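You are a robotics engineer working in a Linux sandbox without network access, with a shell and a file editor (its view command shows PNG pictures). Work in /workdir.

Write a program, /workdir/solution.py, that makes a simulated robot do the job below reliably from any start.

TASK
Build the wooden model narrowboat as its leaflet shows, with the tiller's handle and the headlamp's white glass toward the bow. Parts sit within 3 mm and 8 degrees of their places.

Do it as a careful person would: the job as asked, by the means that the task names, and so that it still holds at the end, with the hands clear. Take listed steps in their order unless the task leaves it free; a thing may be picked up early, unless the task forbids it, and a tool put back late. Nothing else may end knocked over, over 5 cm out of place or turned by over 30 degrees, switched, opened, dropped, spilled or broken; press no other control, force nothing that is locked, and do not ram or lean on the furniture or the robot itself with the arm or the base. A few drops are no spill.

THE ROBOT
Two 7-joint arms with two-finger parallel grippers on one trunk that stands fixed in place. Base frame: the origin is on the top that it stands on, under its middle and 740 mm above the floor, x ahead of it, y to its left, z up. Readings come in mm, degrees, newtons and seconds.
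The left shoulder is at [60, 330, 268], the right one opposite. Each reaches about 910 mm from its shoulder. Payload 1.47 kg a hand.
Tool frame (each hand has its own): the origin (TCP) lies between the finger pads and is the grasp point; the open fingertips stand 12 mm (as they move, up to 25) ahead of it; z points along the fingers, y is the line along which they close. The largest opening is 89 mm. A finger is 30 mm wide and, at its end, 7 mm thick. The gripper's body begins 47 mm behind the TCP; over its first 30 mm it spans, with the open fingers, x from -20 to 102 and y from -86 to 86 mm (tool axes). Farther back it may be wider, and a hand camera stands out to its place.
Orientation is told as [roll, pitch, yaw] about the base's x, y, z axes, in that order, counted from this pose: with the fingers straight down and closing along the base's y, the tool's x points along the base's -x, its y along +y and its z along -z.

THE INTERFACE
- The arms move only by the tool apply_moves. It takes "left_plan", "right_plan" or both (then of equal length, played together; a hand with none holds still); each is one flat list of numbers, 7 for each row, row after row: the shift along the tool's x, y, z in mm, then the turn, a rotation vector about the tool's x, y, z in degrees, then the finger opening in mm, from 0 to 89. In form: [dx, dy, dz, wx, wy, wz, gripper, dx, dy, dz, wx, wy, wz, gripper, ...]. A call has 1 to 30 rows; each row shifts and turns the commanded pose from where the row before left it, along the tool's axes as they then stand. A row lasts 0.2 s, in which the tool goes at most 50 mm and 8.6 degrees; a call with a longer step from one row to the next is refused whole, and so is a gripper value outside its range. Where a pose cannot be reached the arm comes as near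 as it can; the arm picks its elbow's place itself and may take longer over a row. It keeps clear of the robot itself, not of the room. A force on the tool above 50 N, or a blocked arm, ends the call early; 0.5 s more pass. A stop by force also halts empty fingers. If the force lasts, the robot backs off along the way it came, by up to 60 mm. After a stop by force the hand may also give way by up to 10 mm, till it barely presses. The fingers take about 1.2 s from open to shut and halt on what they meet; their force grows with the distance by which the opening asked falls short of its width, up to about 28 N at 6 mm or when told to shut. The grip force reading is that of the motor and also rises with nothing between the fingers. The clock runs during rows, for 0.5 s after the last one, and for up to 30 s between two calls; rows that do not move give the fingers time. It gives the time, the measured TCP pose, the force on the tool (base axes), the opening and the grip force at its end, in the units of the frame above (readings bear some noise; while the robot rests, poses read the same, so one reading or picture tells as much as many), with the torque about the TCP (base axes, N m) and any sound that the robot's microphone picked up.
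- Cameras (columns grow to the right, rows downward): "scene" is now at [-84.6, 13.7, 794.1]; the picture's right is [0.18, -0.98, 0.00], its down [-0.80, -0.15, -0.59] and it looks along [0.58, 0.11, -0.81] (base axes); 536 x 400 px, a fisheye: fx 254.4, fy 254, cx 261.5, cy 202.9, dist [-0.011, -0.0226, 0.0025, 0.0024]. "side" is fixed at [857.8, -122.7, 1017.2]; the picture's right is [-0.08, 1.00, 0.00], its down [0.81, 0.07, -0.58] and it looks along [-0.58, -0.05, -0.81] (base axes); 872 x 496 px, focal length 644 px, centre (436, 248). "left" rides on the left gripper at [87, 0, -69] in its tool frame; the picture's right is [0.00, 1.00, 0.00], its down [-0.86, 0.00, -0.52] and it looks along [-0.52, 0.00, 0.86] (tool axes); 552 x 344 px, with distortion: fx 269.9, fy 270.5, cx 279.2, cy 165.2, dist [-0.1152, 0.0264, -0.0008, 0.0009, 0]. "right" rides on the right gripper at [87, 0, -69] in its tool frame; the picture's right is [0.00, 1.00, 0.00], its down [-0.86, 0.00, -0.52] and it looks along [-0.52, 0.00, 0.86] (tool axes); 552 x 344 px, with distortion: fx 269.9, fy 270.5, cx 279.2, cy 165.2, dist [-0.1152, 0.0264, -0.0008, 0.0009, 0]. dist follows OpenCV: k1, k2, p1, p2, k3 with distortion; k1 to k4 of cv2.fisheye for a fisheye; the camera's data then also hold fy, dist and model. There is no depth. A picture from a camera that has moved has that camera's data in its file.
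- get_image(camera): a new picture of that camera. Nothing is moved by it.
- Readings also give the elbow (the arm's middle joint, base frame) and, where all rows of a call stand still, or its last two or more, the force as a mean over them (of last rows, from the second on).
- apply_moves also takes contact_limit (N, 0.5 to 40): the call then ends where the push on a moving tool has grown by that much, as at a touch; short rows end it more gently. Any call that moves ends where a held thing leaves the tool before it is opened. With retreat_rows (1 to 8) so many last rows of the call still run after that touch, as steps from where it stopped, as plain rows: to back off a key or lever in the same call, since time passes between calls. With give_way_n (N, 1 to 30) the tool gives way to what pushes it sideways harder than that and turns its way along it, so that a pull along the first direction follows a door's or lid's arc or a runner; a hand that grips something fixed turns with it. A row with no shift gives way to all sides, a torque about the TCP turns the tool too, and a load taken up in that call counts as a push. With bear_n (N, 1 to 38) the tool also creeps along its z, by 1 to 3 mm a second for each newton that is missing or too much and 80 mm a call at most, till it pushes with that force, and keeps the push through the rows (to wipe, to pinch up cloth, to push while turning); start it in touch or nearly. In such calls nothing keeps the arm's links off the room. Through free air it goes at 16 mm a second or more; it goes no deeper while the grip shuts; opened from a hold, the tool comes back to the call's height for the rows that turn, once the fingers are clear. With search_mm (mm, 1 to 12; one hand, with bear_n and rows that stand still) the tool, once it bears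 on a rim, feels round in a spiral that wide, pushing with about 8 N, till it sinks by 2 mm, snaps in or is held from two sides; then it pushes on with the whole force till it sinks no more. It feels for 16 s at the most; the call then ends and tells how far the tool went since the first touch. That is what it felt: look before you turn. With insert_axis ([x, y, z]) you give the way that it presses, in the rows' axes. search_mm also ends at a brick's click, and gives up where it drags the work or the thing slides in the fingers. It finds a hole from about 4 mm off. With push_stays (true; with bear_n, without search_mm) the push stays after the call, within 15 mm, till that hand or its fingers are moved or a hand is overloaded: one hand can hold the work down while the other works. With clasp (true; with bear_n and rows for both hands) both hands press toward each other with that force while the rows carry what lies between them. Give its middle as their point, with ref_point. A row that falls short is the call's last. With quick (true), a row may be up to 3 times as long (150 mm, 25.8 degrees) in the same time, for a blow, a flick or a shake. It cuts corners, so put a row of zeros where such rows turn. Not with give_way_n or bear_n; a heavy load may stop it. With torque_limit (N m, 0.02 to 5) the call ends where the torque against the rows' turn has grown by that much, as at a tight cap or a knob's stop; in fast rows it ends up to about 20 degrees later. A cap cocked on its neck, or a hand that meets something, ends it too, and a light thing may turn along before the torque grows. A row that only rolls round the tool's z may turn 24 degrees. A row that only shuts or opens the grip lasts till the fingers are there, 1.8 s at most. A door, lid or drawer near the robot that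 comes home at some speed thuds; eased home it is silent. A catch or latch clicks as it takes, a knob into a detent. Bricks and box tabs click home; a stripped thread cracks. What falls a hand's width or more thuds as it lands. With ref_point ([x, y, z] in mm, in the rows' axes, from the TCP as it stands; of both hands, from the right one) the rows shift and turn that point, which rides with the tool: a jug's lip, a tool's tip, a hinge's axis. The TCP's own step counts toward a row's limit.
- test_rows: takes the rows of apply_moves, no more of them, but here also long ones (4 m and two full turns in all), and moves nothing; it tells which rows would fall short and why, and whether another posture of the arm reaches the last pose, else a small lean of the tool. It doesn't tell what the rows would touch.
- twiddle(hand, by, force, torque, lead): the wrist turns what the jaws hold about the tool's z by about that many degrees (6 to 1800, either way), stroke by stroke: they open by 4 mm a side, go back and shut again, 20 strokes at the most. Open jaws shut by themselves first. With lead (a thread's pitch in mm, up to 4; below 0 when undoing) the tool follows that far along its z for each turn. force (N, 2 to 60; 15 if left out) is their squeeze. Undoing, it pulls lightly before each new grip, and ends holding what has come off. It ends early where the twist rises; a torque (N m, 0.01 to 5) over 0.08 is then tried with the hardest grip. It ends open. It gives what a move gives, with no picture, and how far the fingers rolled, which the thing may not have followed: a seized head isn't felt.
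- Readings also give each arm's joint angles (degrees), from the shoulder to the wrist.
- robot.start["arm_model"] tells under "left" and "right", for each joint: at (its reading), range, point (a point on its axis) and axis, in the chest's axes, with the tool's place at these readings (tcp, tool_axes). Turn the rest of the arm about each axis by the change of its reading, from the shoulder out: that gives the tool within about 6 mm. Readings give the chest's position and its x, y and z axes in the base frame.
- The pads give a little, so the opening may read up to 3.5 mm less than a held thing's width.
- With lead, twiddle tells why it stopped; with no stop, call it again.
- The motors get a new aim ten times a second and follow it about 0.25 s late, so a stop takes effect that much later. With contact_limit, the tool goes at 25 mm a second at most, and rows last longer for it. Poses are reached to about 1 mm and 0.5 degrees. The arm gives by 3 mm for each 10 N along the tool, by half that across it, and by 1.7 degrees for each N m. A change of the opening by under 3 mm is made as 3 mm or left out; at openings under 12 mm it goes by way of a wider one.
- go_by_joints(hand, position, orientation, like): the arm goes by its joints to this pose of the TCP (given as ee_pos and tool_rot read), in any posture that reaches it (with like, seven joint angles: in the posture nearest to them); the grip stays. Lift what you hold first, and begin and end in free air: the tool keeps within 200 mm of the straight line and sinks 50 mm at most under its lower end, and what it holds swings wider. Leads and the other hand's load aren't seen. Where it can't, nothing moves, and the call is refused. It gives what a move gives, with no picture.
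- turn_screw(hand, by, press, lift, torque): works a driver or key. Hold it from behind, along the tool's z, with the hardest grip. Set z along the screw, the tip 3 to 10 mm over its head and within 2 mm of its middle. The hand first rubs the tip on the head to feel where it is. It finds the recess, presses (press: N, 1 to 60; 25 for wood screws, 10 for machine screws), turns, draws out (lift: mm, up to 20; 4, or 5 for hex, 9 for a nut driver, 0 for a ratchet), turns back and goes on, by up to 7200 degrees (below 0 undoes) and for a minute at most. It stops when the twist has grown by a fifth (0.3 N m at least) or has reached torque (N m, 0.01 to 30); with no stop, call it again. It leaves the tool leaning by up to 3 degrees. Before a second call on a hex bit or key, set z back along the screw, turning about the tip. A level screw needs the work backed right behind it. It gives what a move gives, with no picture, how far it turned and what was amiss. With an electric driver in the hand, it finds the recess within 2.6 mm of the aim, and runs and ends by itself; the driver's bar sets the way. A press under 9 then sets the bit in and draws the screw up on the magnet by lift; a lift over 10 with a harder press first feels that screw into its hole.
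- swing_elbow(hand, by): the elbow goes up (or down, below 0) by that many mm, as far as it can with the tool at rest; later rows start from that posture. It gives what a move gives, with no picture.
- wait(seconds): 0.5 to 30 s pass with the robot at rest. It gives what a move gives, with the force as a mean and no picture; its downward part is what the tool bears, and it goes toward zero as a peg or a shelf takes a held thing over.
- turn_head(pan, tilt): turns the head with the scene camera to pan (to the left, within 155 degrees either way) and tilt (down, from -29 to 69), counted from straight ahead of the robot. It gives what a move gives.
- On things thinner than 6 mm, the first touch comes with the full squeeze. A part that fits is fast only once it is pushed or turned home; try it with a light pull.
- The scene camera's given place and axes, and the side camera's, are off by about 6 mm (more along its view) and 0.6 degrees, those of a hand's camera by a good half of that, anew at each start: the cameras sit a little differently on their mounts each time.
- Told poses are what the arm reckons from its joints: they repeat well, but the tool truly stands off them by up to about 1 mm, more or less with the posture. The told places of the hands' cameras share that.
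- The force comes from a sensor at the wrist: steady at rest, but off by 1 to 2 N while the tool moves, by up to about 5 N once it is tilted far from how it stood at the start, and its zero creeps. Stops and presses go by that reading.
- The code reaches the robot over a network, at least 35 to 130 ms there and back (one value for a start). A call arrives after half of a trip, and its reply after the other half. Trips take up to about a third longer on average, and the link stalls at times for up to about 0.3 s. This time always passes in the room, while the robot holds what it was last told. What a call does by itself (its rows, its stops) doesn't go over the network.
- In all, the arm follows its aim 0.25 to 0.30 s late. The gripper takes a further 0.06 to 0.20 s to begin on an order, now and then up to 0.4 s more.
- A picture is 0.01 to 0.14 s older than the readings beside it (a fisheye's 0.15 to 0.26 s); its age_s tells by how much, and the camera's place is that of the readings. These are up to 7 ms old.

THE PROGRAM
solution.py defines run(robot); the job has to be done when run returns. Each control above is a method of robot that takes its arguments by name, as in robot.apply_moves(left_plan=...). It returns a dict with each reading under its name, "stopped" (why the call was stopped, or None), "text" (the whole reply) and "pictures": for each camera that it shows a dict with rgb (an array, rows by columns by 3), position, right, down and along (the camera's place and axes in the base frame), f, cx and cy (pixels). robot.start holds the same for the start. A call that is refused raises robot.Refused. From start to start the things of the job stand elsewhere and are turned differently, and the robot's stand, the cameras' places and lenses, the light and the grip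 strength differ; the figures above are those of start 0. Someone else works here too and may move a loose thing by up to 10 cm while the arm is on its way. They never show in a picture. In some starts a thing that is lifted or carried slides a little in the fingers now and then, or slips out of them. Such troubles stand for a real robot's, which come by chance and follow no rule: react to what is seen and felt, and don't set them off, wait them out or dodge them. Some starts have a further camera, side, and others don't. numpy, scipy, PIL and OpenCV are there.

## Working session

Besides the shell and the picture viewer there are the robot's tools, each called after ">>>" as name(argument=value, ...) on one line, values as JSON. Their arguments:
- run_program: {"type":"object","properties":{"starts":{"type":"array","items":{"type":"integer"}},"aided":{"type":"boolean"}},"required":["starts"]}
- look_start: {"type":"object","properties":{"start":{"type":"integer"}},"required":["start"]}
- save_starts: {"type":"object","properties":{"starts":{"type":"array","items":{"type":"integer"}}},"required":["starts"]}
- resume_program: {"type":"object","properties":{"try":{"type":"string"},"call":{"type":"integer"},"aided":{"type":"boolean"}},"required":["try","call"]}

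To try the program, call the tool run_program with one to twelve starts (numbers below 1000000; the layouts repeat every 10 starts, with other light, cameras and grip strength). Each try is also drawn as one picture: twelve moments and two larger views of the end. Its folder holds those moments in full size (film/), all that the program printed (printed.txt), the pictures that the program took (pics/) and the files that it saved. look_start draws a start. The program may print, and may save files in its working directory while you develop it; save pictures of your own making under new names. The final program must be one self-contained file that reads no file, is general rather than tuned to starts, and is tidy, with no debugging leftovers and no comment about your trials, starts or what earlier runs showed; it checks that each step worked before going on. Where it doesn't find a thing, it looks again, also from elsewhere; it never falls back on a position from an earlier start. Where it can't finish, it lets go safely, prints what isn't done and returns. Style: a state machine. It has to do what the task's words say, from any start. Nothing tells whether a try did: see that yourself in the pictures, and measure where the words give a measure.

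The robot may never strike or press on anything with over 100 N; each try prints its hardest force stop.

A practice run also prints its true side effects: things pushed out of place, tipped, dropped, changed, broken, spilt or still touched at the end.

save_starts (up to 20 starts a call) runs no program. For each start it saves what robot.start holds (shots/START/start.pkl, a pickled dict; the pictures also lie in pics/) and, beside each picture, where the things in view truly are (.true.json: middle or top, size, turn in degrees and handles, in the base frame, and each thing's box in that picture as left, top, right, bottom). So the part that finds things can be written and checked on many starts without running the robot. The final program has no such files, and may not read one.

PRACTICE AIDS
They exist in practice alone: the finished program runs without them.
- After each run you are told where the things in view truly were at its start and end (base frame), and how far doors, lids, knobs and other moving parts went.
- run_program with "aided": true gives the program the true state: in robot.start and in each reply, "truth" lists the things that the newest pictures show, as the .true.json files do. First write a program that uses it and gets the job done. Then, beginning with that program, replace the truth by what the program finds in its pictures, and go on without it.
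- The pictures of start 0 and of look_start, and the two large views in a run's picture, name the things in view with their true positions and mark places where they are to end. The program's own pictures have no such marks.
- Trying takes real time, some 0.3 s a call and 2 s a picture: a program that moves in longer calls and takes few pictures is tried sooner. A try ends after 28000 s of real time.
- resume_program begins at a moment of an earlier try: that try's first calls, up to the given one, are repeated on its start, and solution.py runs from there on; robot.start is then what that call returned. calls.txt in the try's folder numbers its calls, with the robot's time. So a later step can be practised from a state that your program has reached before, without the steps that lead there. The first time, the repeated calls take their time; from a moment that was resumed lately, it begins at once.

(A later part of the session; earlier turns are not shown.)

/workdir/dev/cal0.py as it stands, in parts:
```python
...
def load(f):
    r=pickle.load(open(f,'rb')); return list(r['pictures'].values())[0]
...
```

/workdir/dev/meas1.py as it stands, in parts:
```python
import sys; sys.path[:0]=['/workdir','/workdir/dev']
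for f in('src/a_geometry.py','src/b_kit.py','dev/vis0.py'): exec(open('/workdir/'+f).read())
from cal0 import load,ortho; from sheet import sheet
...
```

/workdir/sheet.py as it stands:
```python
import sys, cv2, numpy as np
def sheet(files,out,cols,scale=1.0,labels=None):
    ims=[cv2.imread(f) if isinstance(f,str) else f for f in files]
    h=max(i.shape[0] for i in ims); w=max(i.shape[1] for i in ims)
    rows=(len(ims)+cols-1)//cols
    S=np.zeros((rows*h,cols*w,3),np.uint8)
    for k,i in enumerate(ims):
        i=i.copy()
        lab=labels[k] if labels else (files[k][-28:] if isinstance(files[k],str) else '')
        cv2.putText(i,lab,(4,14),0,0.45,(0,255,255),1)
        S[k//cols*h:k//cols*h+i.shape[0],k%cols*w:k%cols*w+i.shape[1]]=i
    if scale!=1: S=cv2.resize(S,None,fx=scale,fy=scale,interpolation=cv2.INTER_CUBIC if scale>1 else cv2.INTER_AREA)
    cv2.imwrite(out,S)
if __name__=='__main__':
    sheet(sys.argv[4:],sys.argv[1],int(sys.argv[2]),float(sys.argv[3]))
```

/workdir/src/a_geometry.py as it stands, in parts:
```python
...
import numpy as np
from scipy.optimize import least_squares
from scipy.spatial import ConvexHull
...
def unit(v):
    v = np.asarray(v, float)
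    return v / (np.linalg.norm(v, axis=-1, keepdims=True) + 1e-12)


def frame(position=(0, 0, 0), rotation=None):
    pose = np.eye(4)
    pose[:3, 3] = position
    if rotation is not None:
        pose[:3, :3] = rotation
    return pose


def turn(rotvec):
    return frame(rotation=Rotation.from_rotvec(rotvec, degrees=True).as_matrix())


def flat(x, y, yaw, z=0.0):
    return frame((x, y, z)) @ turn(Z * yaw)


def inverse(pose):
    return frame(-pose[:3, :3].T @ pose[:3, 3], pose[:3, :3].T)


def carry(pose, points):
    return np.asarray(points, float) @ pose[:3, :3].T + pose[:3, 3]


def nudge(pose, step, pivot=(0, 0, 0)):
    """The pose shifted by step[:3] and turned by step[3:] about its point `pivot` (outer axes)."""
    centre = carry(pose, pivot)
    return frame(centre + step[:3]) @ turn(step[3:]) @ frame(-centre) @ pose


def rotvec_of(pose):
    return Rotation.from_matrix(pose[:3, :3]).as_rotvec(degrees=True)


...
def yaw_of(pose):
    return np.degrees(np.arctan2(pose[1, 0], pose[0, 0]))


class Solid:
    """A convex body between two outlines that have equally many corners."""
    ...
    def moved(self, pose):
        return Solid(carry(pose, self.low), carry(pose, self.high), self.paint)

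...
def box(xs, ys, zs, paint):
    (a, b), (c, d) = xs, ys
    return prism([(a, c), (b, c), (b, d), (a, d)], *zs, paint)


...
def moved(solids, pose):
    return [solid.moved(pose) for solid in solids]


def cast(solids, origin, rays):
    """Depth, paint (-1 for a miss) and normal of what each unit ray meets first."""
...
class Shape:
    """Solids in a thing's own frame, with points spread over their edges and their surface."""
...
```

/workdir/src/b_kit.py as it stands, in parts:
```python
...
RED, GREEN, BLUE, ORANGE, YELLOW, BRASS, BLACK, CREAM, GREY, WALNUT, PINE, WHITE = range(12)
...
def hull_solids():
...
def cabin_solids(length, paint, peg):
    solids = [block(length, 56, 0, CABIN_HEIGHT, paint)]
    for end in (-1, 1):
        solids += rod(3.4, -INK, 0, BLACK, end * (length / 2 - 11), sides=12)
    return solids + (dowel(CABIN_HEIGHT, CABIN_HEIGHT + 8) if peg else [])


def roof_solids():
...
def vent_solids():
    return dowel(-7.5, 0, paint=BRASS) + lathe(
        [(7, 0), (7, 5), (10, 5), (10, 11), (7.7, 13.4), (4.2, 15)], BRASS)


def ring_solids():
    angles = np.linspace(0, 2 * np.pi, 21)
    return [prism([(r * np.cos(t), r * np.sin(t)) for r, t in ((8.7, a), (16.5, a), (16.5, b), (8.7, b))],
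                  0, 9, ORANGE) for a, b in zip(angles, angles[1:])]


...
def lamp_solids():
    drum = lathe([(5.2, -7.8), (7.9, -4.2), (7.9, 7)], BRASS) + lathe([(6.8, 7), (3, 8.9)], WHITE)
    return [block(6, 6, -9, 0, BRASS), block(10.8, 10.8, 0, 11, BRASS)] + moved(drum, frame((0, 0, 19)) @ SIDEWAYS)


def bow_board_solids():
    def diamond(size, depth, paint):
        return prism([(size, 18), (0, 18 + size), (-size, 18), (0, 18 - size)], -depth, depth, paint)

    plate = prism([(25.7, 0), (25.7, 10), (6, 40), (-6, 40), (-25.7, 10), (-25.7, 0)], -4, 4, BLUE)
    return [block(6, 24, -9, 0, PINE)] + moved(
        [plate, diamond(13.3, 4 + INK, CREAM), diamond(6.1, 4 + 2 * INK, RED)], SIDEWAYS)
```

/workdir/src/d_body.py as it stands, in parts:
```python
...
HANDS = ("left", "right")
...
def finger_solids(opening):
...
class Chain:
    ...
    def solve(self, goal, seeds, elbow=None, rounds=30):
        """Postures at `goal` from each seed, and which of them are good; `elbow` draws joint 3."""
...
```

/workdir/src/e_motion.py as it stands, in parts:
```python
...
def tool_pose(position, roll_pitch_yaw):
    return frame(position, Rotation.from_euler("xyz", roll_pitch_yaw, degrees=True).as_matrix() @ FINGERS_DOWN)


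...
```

View /workdir/v/a.png

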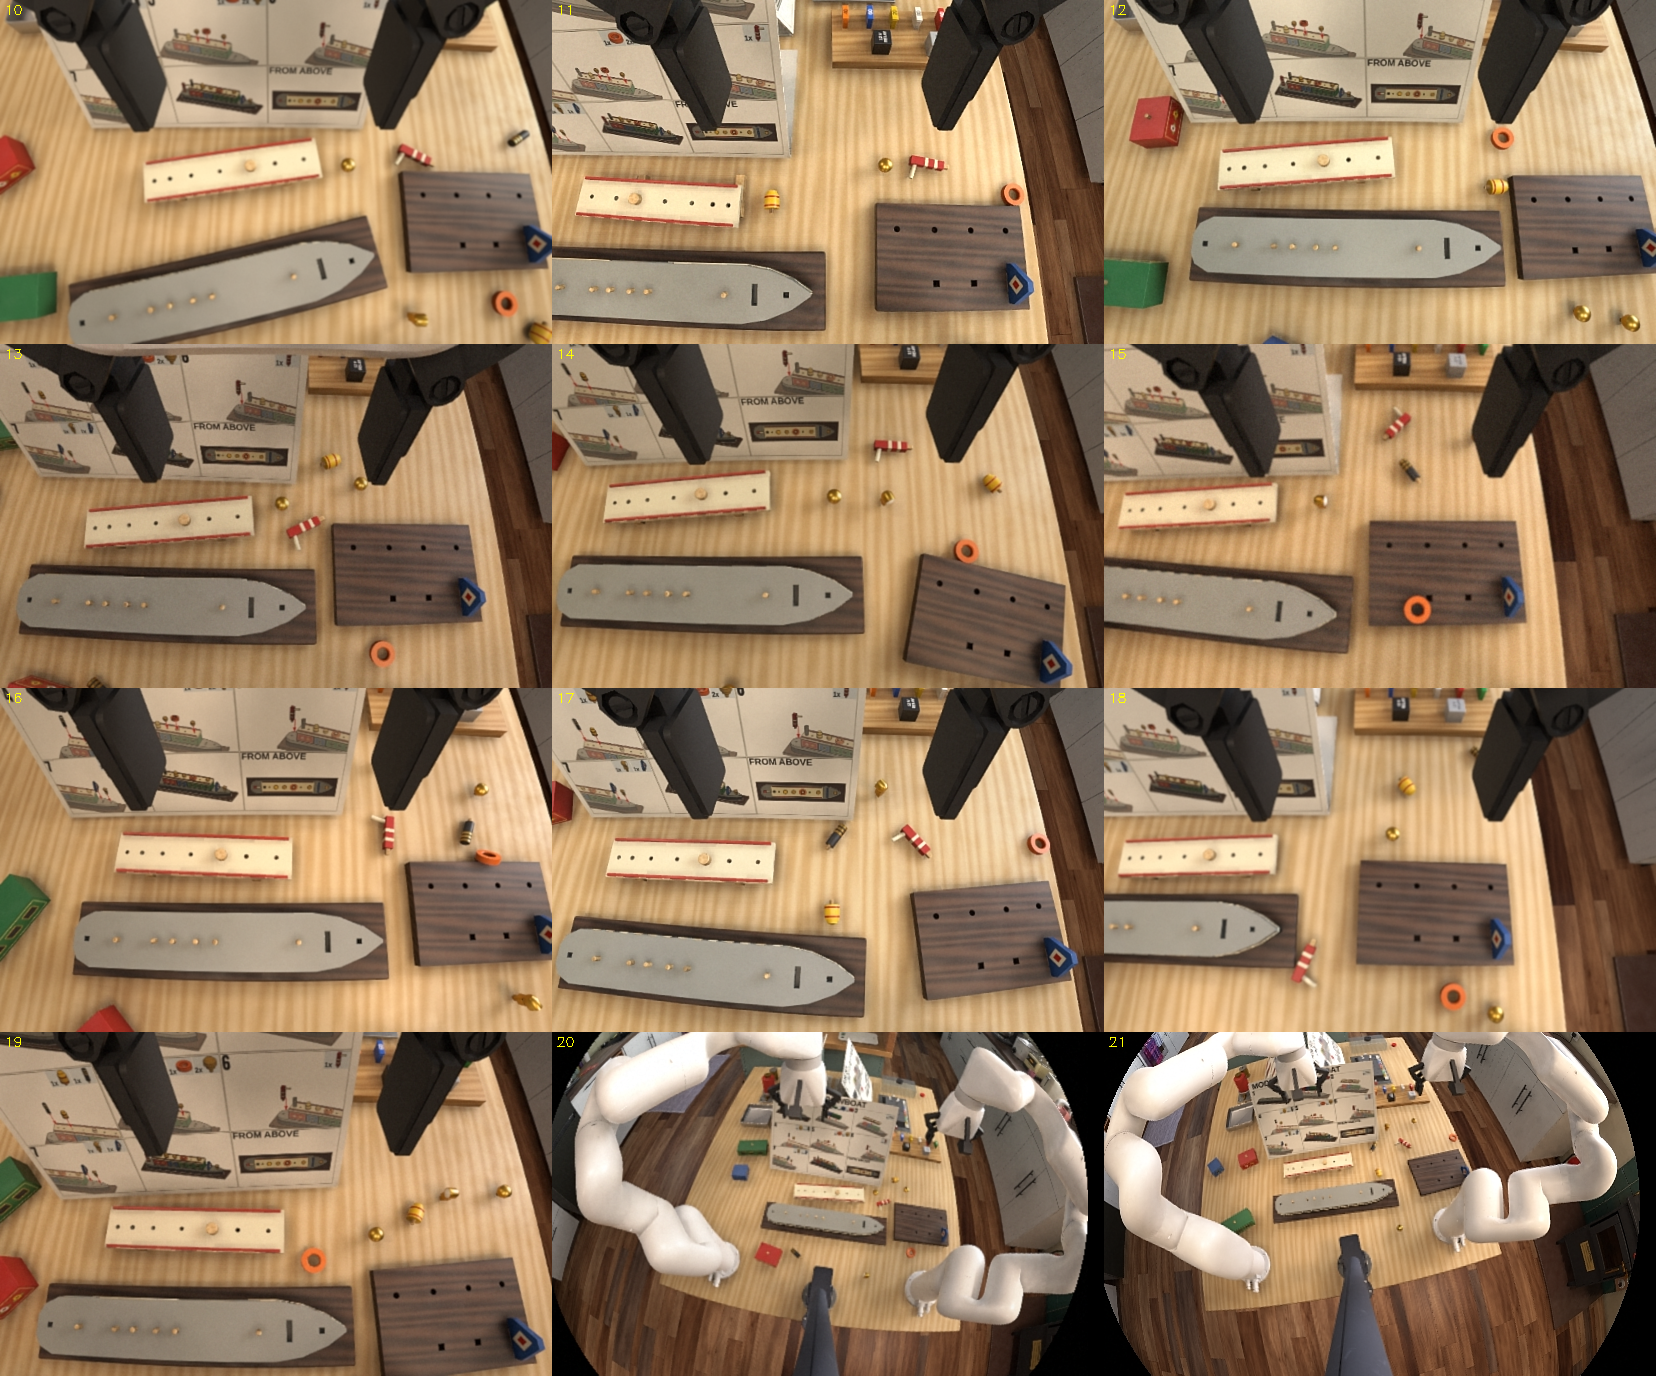

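```bash
cd /workdir
cat > src/c_vision.py <<'E'


# ---------------------------------------------------------------- seeing

class Camera:
    """A hand's camera: how it truly sits on its mount, and how the bare table looks to it."""

    def __init__(self, picture, tool):
        self.place = inverse(tool) @ told_pose(picture)
        self.offset = np.eye(4)
        self.table = np.array([185.0, 150, 103])


def told_pose(picture):
    axes = np.array([picture["right"], picture["down"], picture["along"]]).T
    return frame(picture["position"], Rotation.from_matrix(axes).as_matrix())


class View:
    """One picture, with what stood in front of the camera as it was taken."""

    def __init__(self, picture, camera, opening):
        self.camera, self.told = camera, told_pose(picture)
        self.tool = self.told @ inverse(camera.place)
        self.fingers = moved(finger_solids(round(opening)), self.tool)
        self.focal = np.array([picture["f"], picture["fy"]])
        self.middle, self.dist = np.array([picture["cx"], picture["cy"]]), np.array(picture["dist"])
        self.colours = cv2.GaussianBlur(picture["rgb"].astype("f4"), (0, 0), 0.6)
        self.size = np.array(self.colours.shape[1::-1])
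        self.tints = self._tints()
        self.evidence = paint_evidence(self.tints)

    @property
    def pose(self):
        return self.told @ self.camera.offset

    def _tints(self):
        """Each pixel's brightness, redness and blueness, counted from the table's."""
        pixels = np.mgrid[0:self.size[0]:6, 0:self.size[1]:6].reshape(2, -1).T
        x, y, _ = self.on_level(pixels, 0).T
        r, g, b = colours = self.colours[pixels[:, 1], pixels[:, 0]].T
        bare = (x > 0) & (x < 480) & (abs(y) < 390) & (r > 1.4 * b) & (r > 80) & (r < 1.4 * g)
        if bare.sum() > 400:
            self.camera.table = np.median(colours[:, bare], axis=1)
        logs = np.log((self.colours + 12) / (self.camera.table + 12).astype("f4"))
        return logs @ np.array([[0.5, 1, 0], [0.4, -1, -1], [0.1, 0, 1]], "f4")

    def pixels(self, points):
        """Where points, given in the camera's frame, show in the picture."""
        depth = np.maximum(points[..., 2], 1)
        x, y = points[..., 0] / depth, points[..., 1] / depth
        k1, k2, p1, p2, k3 = self.dist
        r = np.minimum(x * x + y * y, 4)
        gain = 1 + r * (k1 + r * (k2 + r * k3))
        return np.stack([x * gain + 2 * p1 * x * y + p2 * (r + 2 * x * x),
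                         y * gain + p1 * (r + 2 * y * y) + 2 * p2 * x * y], -1) * self.focal + self.middle

    def rays(self, pixels):
        """The directions of pixels in the base frame."""
        plain = (np.reshape(pixels, (-1, 1, 2)) - self.middle) / self.focal
        plain = cv2.undistortPointsIter(plain, np.eye(3), self.dist, None, None, (cv2.TERM_CRITERIA_COUNT, 12, 0))
        return unit(np.c_[plain[:, 0], np.ones(len(plain))]) @ self.pose[:3, :3].T

    def on_level(self, pixels, height):
        eye, rays = self.pose[:3, 3], self.rays(pixels)
        return eye + rays * ((height - eye[2]) / np.minimum(rays[:, 2:], -1e-6))

    def inside(self, pixels, margin=0):
        return ((pixels >= margin) & (pixels <= self.size - 1 - margin)).all(-1)

    def shows(self, points, screens=(), margin=5):
        """Which of some points are in the picture and not hidden."""
        eye = self.pose[:3, 3]
        local = carry(inverse(self.pose), points)
        depth = cast([*self.fingers, *screens], eye, unit(points - eye))[0]
        return self.inside(self.pixels(local), margin) & (local[:, 2] > 20) & (
            depth > np.linalg.norm(local, axis=1) - 2)

    def sample(self, image, pixels):
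        pixels = pixels.astype("f4")
        return cv2.remap(image, pixels[..., 0], pixels[..., 1], cv2.INTER_CUBIC, borderMode=cv2.BORDER_REPLICATE)

    def paint_at(self, pixels, paints):
        """From -1 to 1, how much pixels look like those paints."""
        spots = np.clip(np.rint(pixels), 0, self.size - 1).astype(int)
        return self.evidence[paints, spots[..., 1], spots[..., 0]]


def outline(view, shape, pose, screens, margin):
    """The shape's edge points that the view should show: index, pixel, normal there, paints on both sides."""
    seen = inverse(view.pose) @ pose
    eye = inverse(seen)[:3, 3]
    a, b = (((eye - shape.edge) * face).sum(1) > 0 for face in (shape.face_a, shape.face_b))
    points = carry(seen, shape.edge)
    pixels = view.pixels(points)
    sharp = (shape.face_a * shape.face_b).sum(1) < 0.8
    index = np.flatnonzero(((a != b) | (a & b & sharp)) & view.inside(pixels, margin + 2) & (points[:, 2] > 20))
    if not len(index):
        return index, np.zeros((0, 2)), np.zeros((0, 2)), np.zeros((2, 0), int)
    pixels, distance = pixels[index], np.linalg.norm(points[index], axis=1)
    along = view.pixels(points[index] + 0.1 * shape.tangent[index] @ seen[:3, :3].T) - pixels
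    normals = unit(along[:, ::-1] * [1, -1])

    def beside(steps):
        return view.rays(np.vstack([pixels + step * normals for step in steps]))

    depth, paint, facing = (np.array(np.split(part, 2)) for part in
                            cast(shape.solids, eye, beside((-0.3, 0.3)) @ pose[:3, :3]))
    hidden = cast([*view.fingers, *screens], view.pose[:3, 3], beside((-margin, 0, margin)))[0].reshape(3, -1)
    good = (abs(depth.min(0) - distance - 0.75) < 2.25) & (hidden[1] > distance - 1.5)
    good &= hidden.min(0) > distance - 3 - 2 * margin * distance / view.focal[0]
    good &= (paint[0] != paint[1]) | ((facing[0] * facing[1]).sum(1) < 0.5)
    return index[good], pixels[good], normals[good], paint[:, good]


def find_edges(view, pixels, normals, paints, reach):
    """How far along each normal the likeliest edge lies, and how clear it is."""
    steps = np.arange(-reach - 1, reach + 1.01, 0.5)
    spots = pixels[:, None] + steps[:, None] * normals[:, None]
    colours = view.sample(view.colours, spots)
    slope = np.linalg.norm(colours[:, 2:] - colours[:, :-2], axis=2)
    before, here, after = slope[:, :-2], slope[:, 1:-1], slope[:, 2:]
    steps, spots = steps[2:-2], spots[:, 2:-2]
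    merit = np.where((here > before) & (here >= after), np.sqrt(here), 0) * np.exp(-0.5 * (steps / reach) ** 2)
    for side, paint in zip((-2, 2), paints):
        likeness = view.paint_at(spots + side * normals[:, None], paint[:, None])
        merit *= np.where(paint[:, None] < 0, 1, 1.6 + likeness)
    best = np.arange(len(merit)), merit.argmax(1)
    bend = np.minimum(before[best] - 2 * here[best] + after[best], -1e-6)
    shift = steps[best[1]] + np.clip(0.25 * (before[best] - after[best]) / bend, -0.5, 0.5)
    return shift, np.where(merit[best] > 0, np.clip((here[best] - 3) / 9, 0, 1), 0)


def stiffness(shifts, turns, axes=np.eye(3)):
    """How firmly a pose is believed, from its spreads along and about some axes."""
    both = np.kron(np.eye(2), axes)
    return both @ np.diag(np.r_[np.broadcast_to(shifts, 3), np.broadcast_to(turns, 3)] ** -2.0) @ both.T


def edge_equations(view, shape, pose, screens, reach):
    """How the found edges' misses change with the thing's pose and with the camera's, the misses, their weights."""
    index, pixels, normals, paints = outline(view, shape, pose, screens, max(reach, 2.5))
    if len(index) < 6:
        return np.zeros((0, 12)), np.zeros(0), np.zeros(0)
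    shift, clear = find_edges(view, pixels, normals, paints, reach)
    points = carry(pose, shape.edge[index])
    local = carry(inverse(view.pose), points)
    pull = np.array([((view.pixels(local + 0.01 * axis) - pixels) * normals).sum(1) for axis in np.eye(3)]).T / 0.01
    outer = pull @ view.pose[:3, :3].T
    rates = np.c_[outer, np.radians(np.cross(points - carry(pose, shape.centre), outer)),
                  -pull, -np.radians(np.cross(local, pull))]
    return rates, shift, clear * np.where((paints[0] == paints[1]), 0.4, 1)


@dataclass
class Fit:
    pose: np.ndarray
    support: float  # the share of the outline that lies on edges
    points: int
    firmness: np.ndarray


def refine(shape, pose, views, belief, screens=(), reaches=(4, 2.5, 1.5, 1.5), calibrate=False, start=None):
    """Fits a shape's outline to the pictures, held to `pose` by the 6x6 `belief`.

    With `calibrate`, the views' camera is fitted on its mount as well.
    """
    camera, believed = views[0].camera, pose
    pose = pose if start is None else start
    prior = np.zeros((12, 12))
    prior[:6, :6], prior[6:, 6:] = belief, stiffness(4, 0.7) if calibrate else stiffness(1e-4, 1e-4)
    for reach in reaches:
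        parts = [edge_equations(view, shape, pose, screens, reach) for view in views]
        rates, misses, clear = (np.concatenate(column) for column in zip(*parts))
        share = np.concatenate([np.full(len(part[1]), min(1, 60 / (part[2].sum() + 1))) for part in parts])
        drift = np.r_[carry(pose, shape.centre) - carry(believed, shape.centre), rotvec_of(pose @ inverse(believed)),
                      camera.offset[:3, 3], rotvec_of(camera.offset)]
        step, scale = np.zeros(12), reach / 4
        for softness in (3, 2, 1.3, 1, 1, 1):
            weights = share * clear / (scale ** 2 + ((misses - rates @ step) / softness) ** 2)
            firmness = rates.T @ (rates * weights[:, None]) + prior
            step = np.linalg.solve(firmness, rates.T @ (weights * misses) - prior @ drift)
        pose = nudge(pose, step[:6], shape.centre)
        if calibrate:
            camera.offset = camera.offset @ frame(step[6:9]) @ turn(step[9:])
    on_edge = (clear > 0.1) & (abs(misses - rates @ step) < 0.8)
    return Fit(pose, on_edge.sum() / max(len(misses), 1), len(misses), firmness[:6, :6])
E
cat > dev/env.py <<'E'
import sys,pickle,time,glob; sys.path[:0]=['/workdir','/workdir/dev']
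import os; os.environ['OPENBLAS_NUM_THREADS']='1'
for f in sorted(glob.glob('/workdir/src/*.py')): exec(compile(open(f).read(),f,'exec'))
from sheet import sheet
np.set_printoptions(suppress=True,linewidth=170,precision=2)
def survey(st):
    S=pickle.load(open(glob.glob(f'/workdir/runs/00[78]_start{st}/survey.pkl')[0],'rb')); start=pickle.load(open(f'/workdir/shots/{st}/start.pkl','rb'))
    C={h:Camera(start['pictures'][h],tool_pose(start[h+'_ee_pos'],start[h+'_tool_rot'])) for h in HANDS}; truth=[]
    for s in S:
        s['view']=View(s['pic'],C[s['hand']],89)
        for t in s['truth']:
            if t not in truth: truth.append(t)
    return S,C,truth,start
def draw(v,items,scale=3,crop=True,screens=(),pad=10):
    im=cv2.resize(np.clip(v.colours,0,255).astype('u1')[:,:,::-1],None,fx=scale,fy=scale,interpolation=cv2.INTER_CUBIC); U=[]
    for sh,T in items:
        uv=outline(v,sh,T,screens,2)[1]; U.append(uv)
        for u in uv: cv2.circle(im,tuple((((u+.5)*scale-.5)*8).astype(int)),6,(0,255,0),-1,cv2.LINE_AA,3)
    uv=np.vstack(U) if U else []
    if crop and len(uv):
        a=np.maximum((uv.min(0)-pad)*scale,0).astype(int); b=((uv.max(0)+pad)*scale).astype(int); im=im[a[1]:b[1],a[0]:b[0]]
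    return np.ascontiguousarray(im[::-1,::-1])
E
cat > dev/col1.py <<'E'
exec(open('/workdir/dev/env.py').read())
def paint_evidence(t): return np.zeros((12,)+t.shape[:2],'f4')
SH={'model hull':(Shape(hull_solids(),4),0),'red cabin':(Shape(cabin_solids(70,RED,1),3),0),'blue cabin':(Shape(cabin_solids(50,BLUE,0),3),0),'green cabin':(Shape(cabin_solids(119,GREEN,1),3),0),
'cabin roof':(Shape(roof_solids(),4),12),'mushroom vent':(Shape(vent_solids()),7.5),'model life ring':(Shape(ring_solids()),0),'model headlamp':(Shape(lamp_solids()),9),'bow board':(Shape(bow_board_solids()),16)}
D={}; cal={}
for st in range(10,20):
    S,C,truth,_=survey(st); t=[t for t in truth if t['name']=='model hull'][0]; H=flat(*t['centre'][:2],t['yaw'])
    for h in HANDS:
        V=[s['view'] for s in S if s['hand']==h and s['tag']=='calib']; t0=time.time()
        f=refine(SH['model hull'][0],H,V,stiffness((5,5,.3),(.1,.1,2)),reaches=(9,7,5,3,2,1.5,1.5),calibrate=True)
        print(st,h,len(V),C[h].offset[:3,3],rotvec_of(C[h].offset),'hull',f.pose[:3,3],round(yaw_of(f.pose),2),t['centre'],t['yaw'],round(f.support,2),f.points,round(time.time()-t0,2)); cal[st,h]=C[h].offset
    allsol=[]
    for t in truth:
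        if t['name'] in SH and t['tilt']==0:
            sh,z=SH[t['name']]; z=t['foot_top_z'][0] if 'ring' in t['name'] else z; allsol+=moved(sh.solids,flat(*t['centre'][:2],t['yaw'],z))
    for s in S:
        v=s['view']; uv=np.mgrid[0:552:2,0:344:2].reshape(2,-1).T; r=v.rays(uv); d,p,n=cast(allsol,v.pose[:3,3],r); df=cast(v.fingers,v.pose[:3,3],r)[0]
        P=v.on_level(uv,0); p[(p<0)&(P[:,0]>130)&(P[:,0]<400)&(P[:,1]>0)&(P[:,1]<420)]=12; p[df<1e9]=-1
        L=(p+1).reshape(276,172).astype('u1'); k=np.ones((3,3),'u1'); ok=(cv2.erode(L,k)==cv2.dilate(L,k)).ravel()&(p>=0)
        for c in np.unique(p[ok]):
            u=uv[ok&(p==c)]; u=u[np.random.permutation(len(u))[:150]]; D.setdefault(c,[]).append(v.tints[u[:,1],u[:,0]])
pickle.dump(cal,open('dev/cal.pkl','wb'))
N='RED GREEN BLUE ORANGE YELLOW BRASS BLACK CREAM GREY WALNUT PINE WHITE TABLE'.split()
for c in sorted(D):
    x=np.vstack(D[c]); print(N[c],len(x),*np.percentile(x,[5,25,50,75,95],axis=0).T)
E
python3 dev/col1.py
```

```text
10 left 5 [ 6.06  0.19 -0.21] [-0.04  0.1  -0.14] hull [209.82 -70.18  -0.  ] -77.16 [210.0, -70.0, 26.0] -77.0 0.81 2296 0.54
10 right 5 [-2.71  1.98  1.71] [ 0.23 -0.03  0.37] hull [210.64 -69.39   0.05] -77.07 [210.0, -70.0, 26.0] -77.0 0.77 2198 0.33
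11 left 5 [-0.52 -0.21  1.15] [-0.56 -0.01  0.25] hull [204.45  80.2   -0.48] -90.14 [205.0, 80.0, 26.0] -90.0 0.73 2878 0.53
11 right 5 [ 1.8   0.02 -1.46] [ 0.17 -0.06  0.14] hull [206.03  82.05  -0.03] -89.91 [205.0, 80.0, 26.0] -90.0 0.77 2341 0.43
12 left 5 [ 0.18 -0.62  0.35] [ 0.03 -0.25  0.07] hull [264.41 -88.17  -0.01] -90.56 [264.0, -89.0, 26.0] -91.0 0.7 2517 0.48
12 right 5 [ 0.13 -0.95  6.13] [-0.2  -0.06 -0.04] hull [263.77 -89.4    0.13] -90.55 [264.0, -89.0, 26.0] -91.0 0.8 2091 0.43
13 left 5 [-0.79  1.51 -0.03] [ 0.02  0.08 -0.14] hull [243.15  17.97   0.08] -89.64 [245.0, 16.0, 26.0] -90.0 0.65 2805 0.48
13 right 5 [-2.77  4.09 -7.88] [-0.02 -0.34 -0.5 ] hull [244.59  15.67   0.08] -89.77 [245.0, 16.0, 26.0] -90.0 0.76 2211 0.31
14 left 5 [ 1.65  0.18 -3.26] [0.16 0.19 0.05] hull [256.4   28.98  -0.44] -90.13 [256.0, 29.0, 26.0] -90.0 0.76 2781 0.38
14 right 5 [ 0.6  -2.18  6.38] [0.28 0.08 0.33] hull [256.49  30.87   0.07] -89.99 [256.0, 29.0, 26.0] -90.0 0.74 2087 0.39
15 left 5 [ 1.08 -2.83  1.26] [-0.56  0.19  0.  ] hull [246.74 112.88  -0.25] -93.22 [245.0, 113.0, 26.0] -93.0 0.72 2918 0.46
15 right 5 [ 0.    1.3  -1.94] [-0.11 -0.01 -0.13] hull [245.92 113.16  -0.03] -93.12 [245.0, 113.0, 26.0] -93.0 0.73 2399 0.5
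16 left 5 [1.42 0.36 1.04] [-0.61 -0.05  0.37] hull [255.27 -69.4   -0.14] -90.21 [255.0, -70.0, 26.0] -90.0 0.74 2473 0.51
16 right 5 [-2.9  -0.33  6.81] [ 0.25  0.62 -0.08] hull [254.98 -70.08   0.15] -89.98 [255.0, -70.0, 26.0] -90.0 0.77 2465 0.5
17 left 5 [ 4.85 -1.21  3.36] [ 0.23 -0.23  0.26] hull [224.19  26.76  -0.15] -93.46 [224.0, 27.0, 26.0] -93.0 0.67 2774 0.55
17 right 5 [-0.02  1.29  2.07] [-0.21  0.03 -0.16] hull [224.11  26.73  -0.26] -93.33 [224.0, 27.0, 26.0] -93.0 0.76 2179 0.42
18 left 5 [ 5.18 -3.94  1.63] [-0.03  0.14  0.17] hull [268.65 189.13  -0.01] -89.6 [269.0, 189.0, 26.0] -89.0 0.75 2785 0.5
18 right 5 [ 1.31  1.62 -3.33] [-0.12 -0.24  0.04] hull [269.79 188.98   0.13] -89.46 [269.0, 189.0, 26.0] -89.0 0.75 2134 0.45
19 left 5 [ 5.93 -2.42 -2.98] [-0.36 -0.41  0.32] hull [205.31 -20.19  -0.25] -90.2 [205.0, -20.0, 26.0] -90.0 0.7 2541 0.4
19 right 5 [ 2.79 -2.2   2.73] [-0.47  0.17  0.26] hull [204.66 -20.6    0.02] -90.02 [205.0, -20.0, 26.0] -90.0 0.77 2170 0.3
RED 14591 [-0.97 -0.65 -0.46 -0.37 -0.2 ] [0.3  0.57 0.69 0.77 0.86] [-0.11  0.04  0.15  0.2   0.23]
GREEN 13930 [-1.05 -0.83 -0.73 -0.61 -0.41] [-0.77 -0.71 -0.6  -0.44 -0.13] [-0.22 -0.12 -0.1  -0.05  0.04]
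BLUE 16251 [-1.5  -0.94 -0.74 -0.61 -0.42] [-0.57 -0.5  -0.43 -0.36 -0.19] [0.42 0.63 0.68 0.73 0.78]
ORANGE 5966 [-1.   -0.36 -0.11 -0.01  0.18] [0.17 0.39 0.45 0.5  0.63] [-0.53 -0.39 -0.27 -0.14  0.13]
BRASS 8537 [-0.68 -0.51 -0.34 -0.08  0.27] [-0.08  0.07  0.12  0.18  0.25] [-0.93 -0.72 -0.6  -0.46 -0.12]
BLACK 9547 [-1.88 -1.63 -1.44 -1.15 -0.41] [-0.16 -0.09 -0.04  0.    0.04] [0.01 0.11 0.16 0.21 0.3 ]
CREAM 26163 [-0.03  0.18  0.26  0.33  0.46] [-0.16 -0.12 -0.11 -0.09 -0.06] [0.09 0.12 0.14 0.15 0.2 ]
GREY 25505 [-0.34 -0.14 -0.07 -0.02  0.06] [-0.17 -0.15 -0.15 -0.14 -0.12] [0.2  0.22 0.23 0.25 0.27]
WALNUT 27944 [-1.17 -0.96 -0.82 -0.69 -0.5 ] [-0.06 -0.02  0.01  0.03  0.08] [0.08 0.16 0.18 0.2  0.24]
PINE 6510 [-0.71 -0.27  0.01  0.13  0.26] [-0.05 -0.    0.01  0.03  0.09] [-0.13 -0.06 -0.02  0.01  0.16]
WHITE 182 [-0.19 -0.08  0.09  0.26  0.38] [-0.16 -0.14 -0.08 -0.05 -0.01] [0.06 0.1  0.18 0.25 0.28]
TABLE 25850 [-0.44 -0.16 -0.04  0.04  0.14] [-0.02 -0.    0.01  0.03  0.05] [-0.06 -0.03 -0.01  0.02  0.04]
```

```bash
cd /workdir && cat > dev/fing1.py <<'E'
exec(open('/workdir/dev/env.py').read())
def paint_evidence(t): return np.zeros((12,)+t.shape[:2],'f4')
cal=pickle.load(open('dev/cal.pkl','rb'))
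S,C,truth,_=survey(11)
for h in HANDS: C[h].offset=cal[11,h]
sh=Shape(finger_solids(89),2); ims=[]
for s in [s for s in S if s['hand']=='right' and s['tag']=='close'][1:3]:
    v=s['view']; v.fingers=[]; print(s['rd']['right_opening'])
    im=draw(v,[(sh,v.tool)],4,False); g=(255*(im/255.)**.55).astype('u1'); ims+= [g[:620,250:1000],g[:620,1200:1950]]
sheet(ims,'v/a.png',2,1)
E
python3 dev/fing1.py
```

```text
88.9
88.9
```

View /workdir/v/a.png

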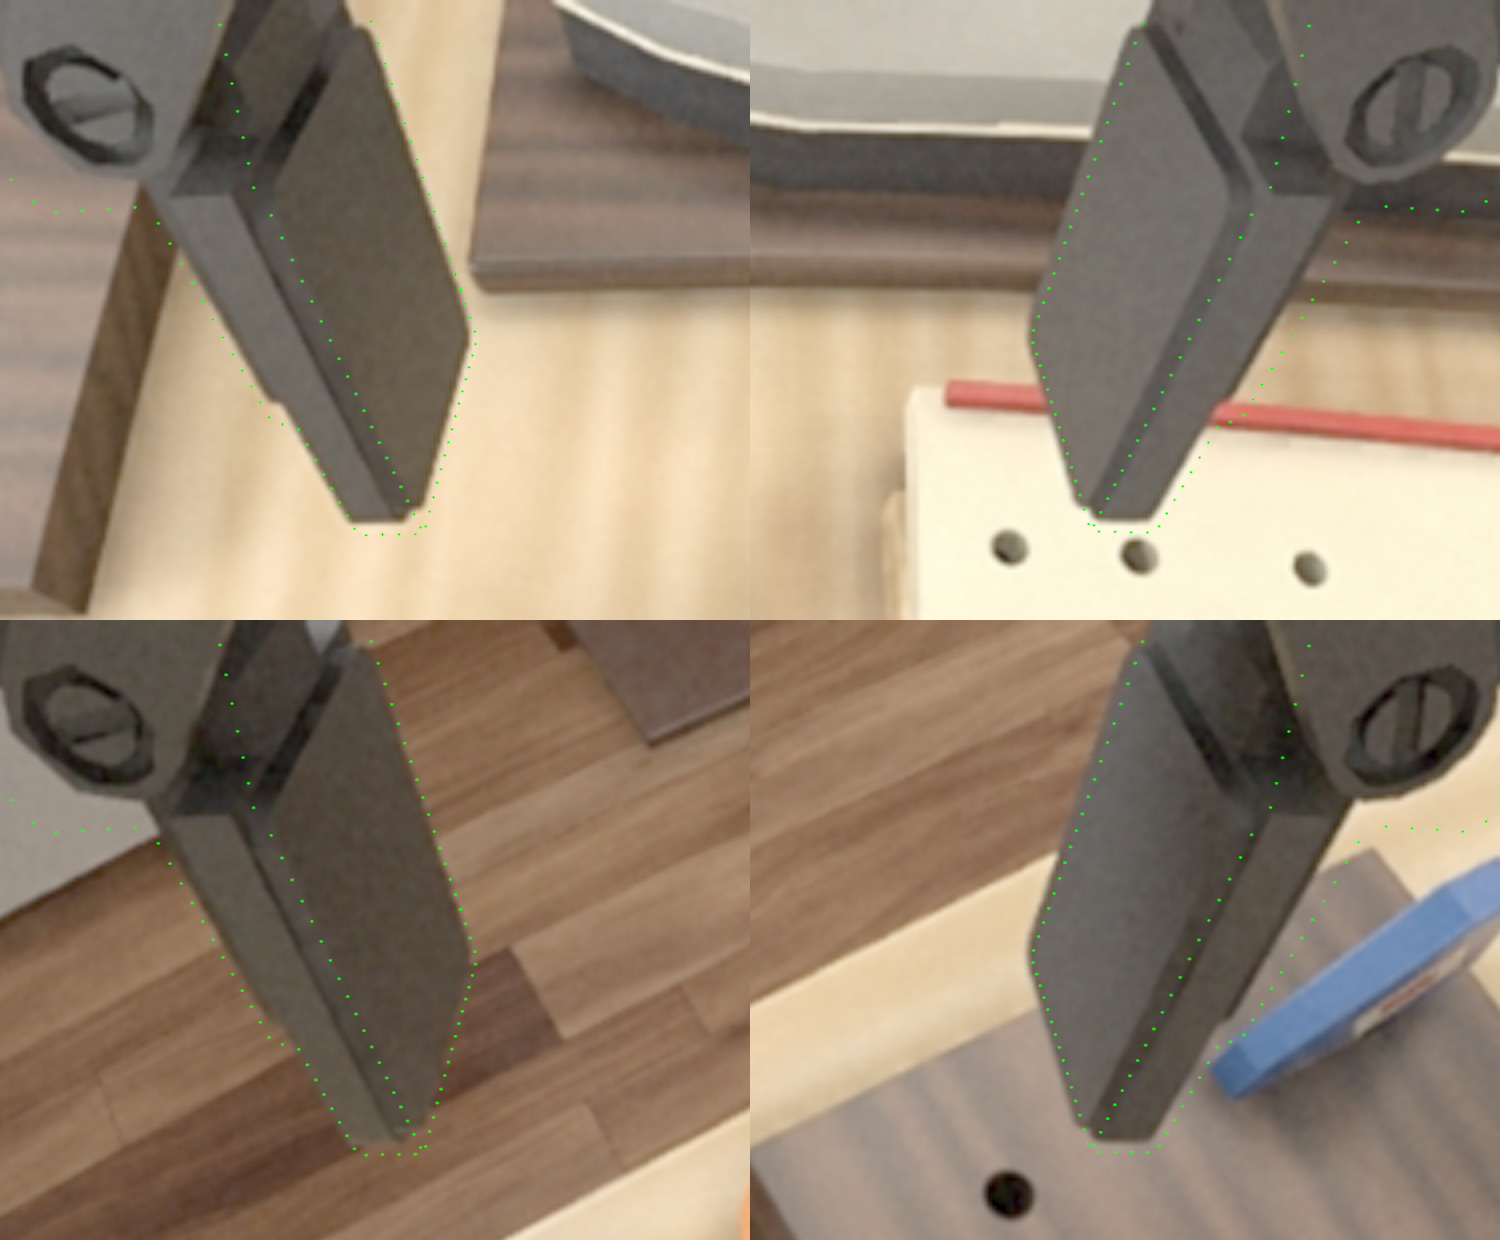

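```bash
cd /workdir && cat > dev/fing2.py <<'E'
exec(open('/workdir/dev/env.py').read())
def paint_evidence(t): return np.zeros((12,)+t.shape[:2],'f4')
cal=pickle.load(open('dev/cal.pkl','rb'))
def model(P):
    a,t,tip,pt=P; g=44.45; S=[]
    for s in(-1,1): S+=[box((-a,a),(s*(g+1.5),s*(g+t)),(tip-40,tip),BLACK),box((-a,a),(s*g,s*(g+1.5)),(tip-38,pt),BLACK)]
    sh=Shape(S,1.5); e=sh.edge; keep=((e[:,0]<0)&(e[:,2]>-22))|(e[:,2]>2)
    for k in('edge','tangent','face_a','face_b'): setattr(sh,k,getattr(sh,k)[keep])
    return sh
VV=[]
for st in range(10,20):
    S,C,truth,_=survey(st)
    for h in HANDS:
        C[h].offset=cal[st,h]; V=[s['view'] for s in S if s['hand']==h][:6]
        for v in V:
            v.fingers=[]; v.told=v.camera.place; v.evidence=np.broadcast_to(np.zeros(1,'f4'),v.evidence.shape); v.tints=None
        VV.append((st,h,V))
def run(P,show=False):
    sh=model(P); R=[]
    for st,h,V in VV:
        f=refine(sh,np.eye(4),V,stiffness(3,.05),reaches=(6,4,3,2,1.5)); R.append(np.r_[f.pose[:3,3],f.support])
        if show: print(st,h,R[-1])
    R=np.array(R); print(P,'mean',R.mean(0),'sd',R.std(0)); return R
for P in([15,7,12,11.5],[14.5,6,12,11],[14,6,12,11],[14,6,12,10.5],[14.5,6.5,12,11],[14,7,12,11],[15,6,12,11]): run(P)
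run([14.5,6,12,11],True)
E
python3 dev/fing2.py
```

```text
[15, 7, 12, 11.5] mean [ 0.35 -4.61 -3.53  0.28] sd [ 7.93 12.59 16.8   0.13]
[14.5, 6, 12, 11] mean [-0.06 -4.52 -3.21  0.28] sd [ 7.96 12.45 16.88  0.14]
[14, 6, 12, 11] mean [-0.36 -4.46 -3.05  0.27] sd [ 7.83 12.54 16.87  0.13]
[14, 6, 12, 10.5] mean [-0.49 -4.52 -2.63  0.27] sd [ 7.97 12.56 16.63  0.13]
[14.5, 6.5, 12, 11] mean [ 0.04 -4.59 -3.29  0.28] sd [ 8.27 12.54 17.09  0.14]
[14, 7, 12, 11] mean [-0.22 -4.61 -3.16  0.27] sd [ 8.02 12.53 17.07  0.12]
[15, 6, 12, 11] mean [ 0.57 -4.53 -3.32  0.27] sd [ 8.23 12.57 16.77  0.13]
10 left [  1.92 -32.35   1.07   0.15]
10 right [10.73 15.99 -4.83  0.18]
11 left [ 2.99  2.02 -1.17  0.51]
11 right [-7.57 -5.06  7.56  0.24]
12 left [-1.35  1.52 -1.23  0.65]
12 right [ 10.84  -1.07 -27.28   0.13]
13 left [3.41 2.12 1.54 0.4 ]
13 right [-1.88 16.71 39.25  0.24]
14 left [-12.46  -8.38  14.02   0.31]
14 right [  3.42  -0.37 -33.4    0.19]
15 left [-6.54 -4.03 -6.83  0.16]
15 right [ 0.53 -0.45  7.27  0.52]
16 left [ 5.47 -1.74  0.3   0.27]
16 right [ 14.06   7.18 -30.92   0.23]
17 left [  0.9  -19.61 -17.98   0.19]
17 right [ 6.63  0.23 -1.46  0.37]
18 left [-13.71 -25.27 -17.5    0.21]
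18 right [-1.83 -0.91 13.73  0.26]
19 left [-16.55 -23.01   9.62   0.23]
19 right [ -0.17 -13.88 -15.92   0.17]
[14.5, 6, 12, 11] mean [-0.06 -4.52 -3.21  0.28] sd [ 7.96 12.45 16.88  0.14]
```

```bash
cd /workdir && python3 - <<'E'
s=open('src/c_vision.py').read()
old=s[s.index("    camera, believed = views[0].camera, pose"):]
new='''    camera, believed = views[0].camera, pose
    pose = pose if start is None else start
    free = 12 if calibrate else 6
    prior = block_diag(belief, stiffness(4, 0.7))[:free, :free]
    for reach in reaches:
        parts = [edge_equations(view, shape, pose, screens, reach) for view in views]
        rates, misses, clear = (np.concatenate(column) for column in zip(*parts))
        share = np.concatenate([np.full(len(part[1]), min(1, 60 / (part[2].sum() + 1))) for part in parts])
        drift = np.r_[carry(pose, shape.centre) - carry(believed, shape.centre), rotvec_of(pose @ inverse(believed)),
                      camera.offset[:3, 3], rotvec_of(camera.offset)][:free]
        rates, step, scale = rates[:, :free], np.zeros(free), reach / 4
        for softness in (3, 2, 1.3, 1, 1, 1):
            weights = share * clear / (scale ** 2 + ((misses - rates @ step) / softness) ** 2)
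            firmness = rates.T @ (rates * weights[:, None]) + prior
            step = np.linalg.solve(firmness, rates.T @ (weights * misses) - prior @ drift)
        pose = nudge(pose, step[:6], shape.centre)
        if calibrate:
            camera.offset = camera.offset @ frame(step[6:9]) @ turn(step[9:])
    on_edge = (clear > 0.1) & (abs(misses - rates @ step) < 0.8)
    return Fit(pose, on_edge.sum() / max(len(misses), 1), len(misses), firmness[:6, :6])
'''
open('src/c_vision.py','w').write(s.replace(old,new))
s=open('src/a_geometry.py').read()
open('src/a_geometry.py','w').write(s.replace("from scipy.optimize import least_squares","from scipy.linalg import block_diag"))
E
sed -i '1a from scipy.optimize import least_squares' dev/meas1.py; python3 dev/fing2.py
```

```text
[15, 7, 12, 11.5] mean [ 0.2   0.47 -0.9   0.79] sd [0.47 0.42 0.6  0.01]
[14.5, 6, 12, 11] mean [-0.41  0.47 -0.44  0.76] sd [0.48 0.42 0.61 0.03]
[14, 6, 12, 11] mean [-0.81  0.47 -0.38  0.74] sd [0.48 0.42 0.61 0.02]
[14, 6, 12, 10.5] mean [-0.86  0.47  0.09  0.75] sd [0.47 0.42 0.61 0.02]
[14.5, 6.5, 12, 11] mean [-0.41  0.47 -0.44  0.77] sd [0.48 0.42 0.61 0.03]
[14, 7, 12, 11] mean [-0.79  0.47 -0.37  0.74] sd [0.48 0.42 0.61 0.02]
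[15, 6, 12, 11] mean [ 0.13  0.47 -0.4   0.72] sd [0.48 0.42 0.61 0.02]
10 left [ 0.1  -0.22 -0.55  0.78]
10 right [-0.51  0.68 -0.51  0.72]
11 left [0.08 0.59 0.03 0.79]
11 right [-1.49  0.73  0.94  0.8 ]
12 left [-0.98  1.03 -0.26  0.78]
12 right [-0.18 -0.04 -0.93  0.75]
13 left [ 0.27  0.85 -0.6   0.71]
13 right [-0.38  0.44 -1.58  0.8 ]
14 left [-0.27  0.09 -0.05  0.78]
14 right [-0.22  1.04  0.28  0.75]
15 left [-0.38  0.63  0.53  0.72]
15 right [ 0.2  -0.34 -0.82  0.79]
16 left [-1.02  1.4  -0.38  0.74]
16 right [-0.47  0.18 -0.74  0.77]
17 left [-0.69  0.21 -0.17  0.75]
17 right [-0.39  0.42 -0.71  0.78]
18 left [-0.42  0.47 -1.01  0.75]
18 right [-0.76  0.4  -1.44  0.77]
19 left [-1.06  0.51  0.01  0.77]
19 right [ 0.36  0.38 -0.87  0.75]
[14.5, 6, 12, 11] mean [-0.41  0.47 -0.44  0.76] sd [0.48 0.42 0.61 0.03]
```

```bash
cd /workdir && cat > dev/leaf1.py <<'E'
exec(open('/workdir/dev/env.py').read())
def paint_evidence(t): return np.zeros((12,)+t.shape[:2],'f4')
cal=pickle.load(open('dev/cal.pkl','rb')); ims=[]; D=[]
def leaf(run=134,h=265): return Shape([Solid([(0,-210,0),(2,-210,0),(2,210,0),(0,210,0)],[(run,-210,h),(run+2,-210,h),(run+2,210,h),(run,210,h)],WHITE)],6)
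for st in range(10,20):
    S,C,truth,_=survey(st)
    for h in HANDS: C[h].offset=cal[st,h]
    t=[t for t in truth if t['name']=='model boat leaflet'][0]; T=flat(*t['centre'][:2],t['yaw']+90)@frame((-96,0,0)); sh=leaf()
    V=[s['view'] for s in S]
    f=refine(sh,T,V,stiffness((9,9,1),(.1,4,2)),reaches=(12,9,6,4,3,2)); E=inverse(T)@f.pose
    print(st,t['centre'],t['yaw'],t['size'],E[:3,3],rotvec_of(E),round(f.support,2))
    if st in(11,14): ims+=[draw(V[k],[(sh,f.pose)],1.5,False) for k in(0,1)]
    for v in V[:2]:
        P=carry(f.pose,sh.skin[sh.skin_normal[:,0]<-.5]); P=P[v.shows(P)]; uv=np.rint(v.pixels(carry(inverse(v.pose),P))).astype(int); D.append(v.tints[uv[:,1],uv[:,0]])
    if st<14: print([(t['name'],t['centre'],t['size'],t['yaw']) for t in truth if t['centre'][0]>500 and 'fuse' not in t['name'][-4:] and 'model' not in t['name']])
x=np.vstack(D); print(*np.percentile(x,[5,25,50,75,95],axis=0).T)
sheet(ims,'v/a.png',2,1)
E
python3 dev/leaf1.py
```

```text
10 [535.0, -63.0, 133.0] -91.0 [420.0, 193.0, 265.0] [ 0.33 -0.01  4.89] [0.21 3.14 0.12] 0.9
[('mushroom vent', [515.0, -353.0, 12.0], [20.0, 20.0, 23.0], 147.0), ('grey relay', [620.0, -460.0, 26.0], [28.0, 28.0, 37.0], 0.0), ('black relay', [620.0, -370.0, 26.0], [28.0, 28.0, 37.0], 0.0)]
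11 [489.0, 127.0, 133.0] -92.0 [420.0, 193.0, 265.0] [0.51 0.62 4.75] [0.32 2.69 0.6 ] 0.59
[('scrap tray', [660.0, 430.0, 15.0], [130.0, 130.0, 30.0], 180.0), ('grey relay', [570.0, -310.0, 26.0], [28.0, 28.0, 37.0], 0.0), ('black relay', [570.0, -220.0, 26.0], [28.0, 28.0, 37.0], 0.0)]
12 [543.0, -50.0, 133.0] -91.0 [420.0, 193.0, 265.0] [-0.11 -1.03  5.1 ] [0.13 2.99 0.35] 0.85
[('grey relay', [620.0, -460.0, 26.0], [28.0, 28.0, 37.0], 0.0), ('black relay', [620.0, -370.0, 26.0], [28.0, 28.0, 37.0], 0.0)]
13 [526.0, 38.0, 133.0] -92.0 [420.0, 193.0, 265.0] [-1.88 -1.13  5.46] [0.18 3.71 0.36] 0.58
[('green cabin', [518.0, 343.0, 21.0], [119.0, 56.0, 42.0], -83.0), ('scrap tray', [710.0, 380.0, 15.0], [130.0, 130.0, 30.0], 180.0), ('grey relay', [620.0, -360.0, 26.0], [28.0, 28.0, 37.0], 0.0), ('fuse stand', [648.0, -315.0, 9.0], [110.0, 244.0, 18.0], 0.0)]
14 [547.0, 44.0, 133.0] -90.0 [420.0, 193.0, 265.0] [-0.54  0.24  5.07] [ 0.06  2.48 -0.24] 0.87
15 [528.0, 140.0, 133.0] -89.0 [420.0, 193.0, 265.0] [ 0.93 -1.23  4.72] [-0.06  2.65 -0.55] 0.71
16 [531.0, -22.0, 133.0] -90.0 [420.0, 193.0, 265.0] [ 0.33 -0.25  5.  ] [ 0.13  2.6  -0.33] 0.76
17 [534.0, 34.0, 133.0] -92.0 [420.0, 193.0, 265.0] [-0.44 -2.27  4.62] [0.11 2.46 0.34] 0.79
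18 [541.0, 151.0, 133.0] -91.0 [420.0, 193.0, 265.0] [ 0.53 -1.17  5.4 ] [0.19 3.18 0.01] 0.75
19 [483.0, -7.0, 133.0] -88.0 [420.0, 193.0, 265.0] [-0.06 -1.83  4.24] [-0.03  2.34 -0.12] 0.78
[-0.73 -0.14  0.04  0.15  0.23] [-0.13 -0.11 -0.1  -0.08 -0.03] [0.09 0.16 0.18 0.19 0.21]
```

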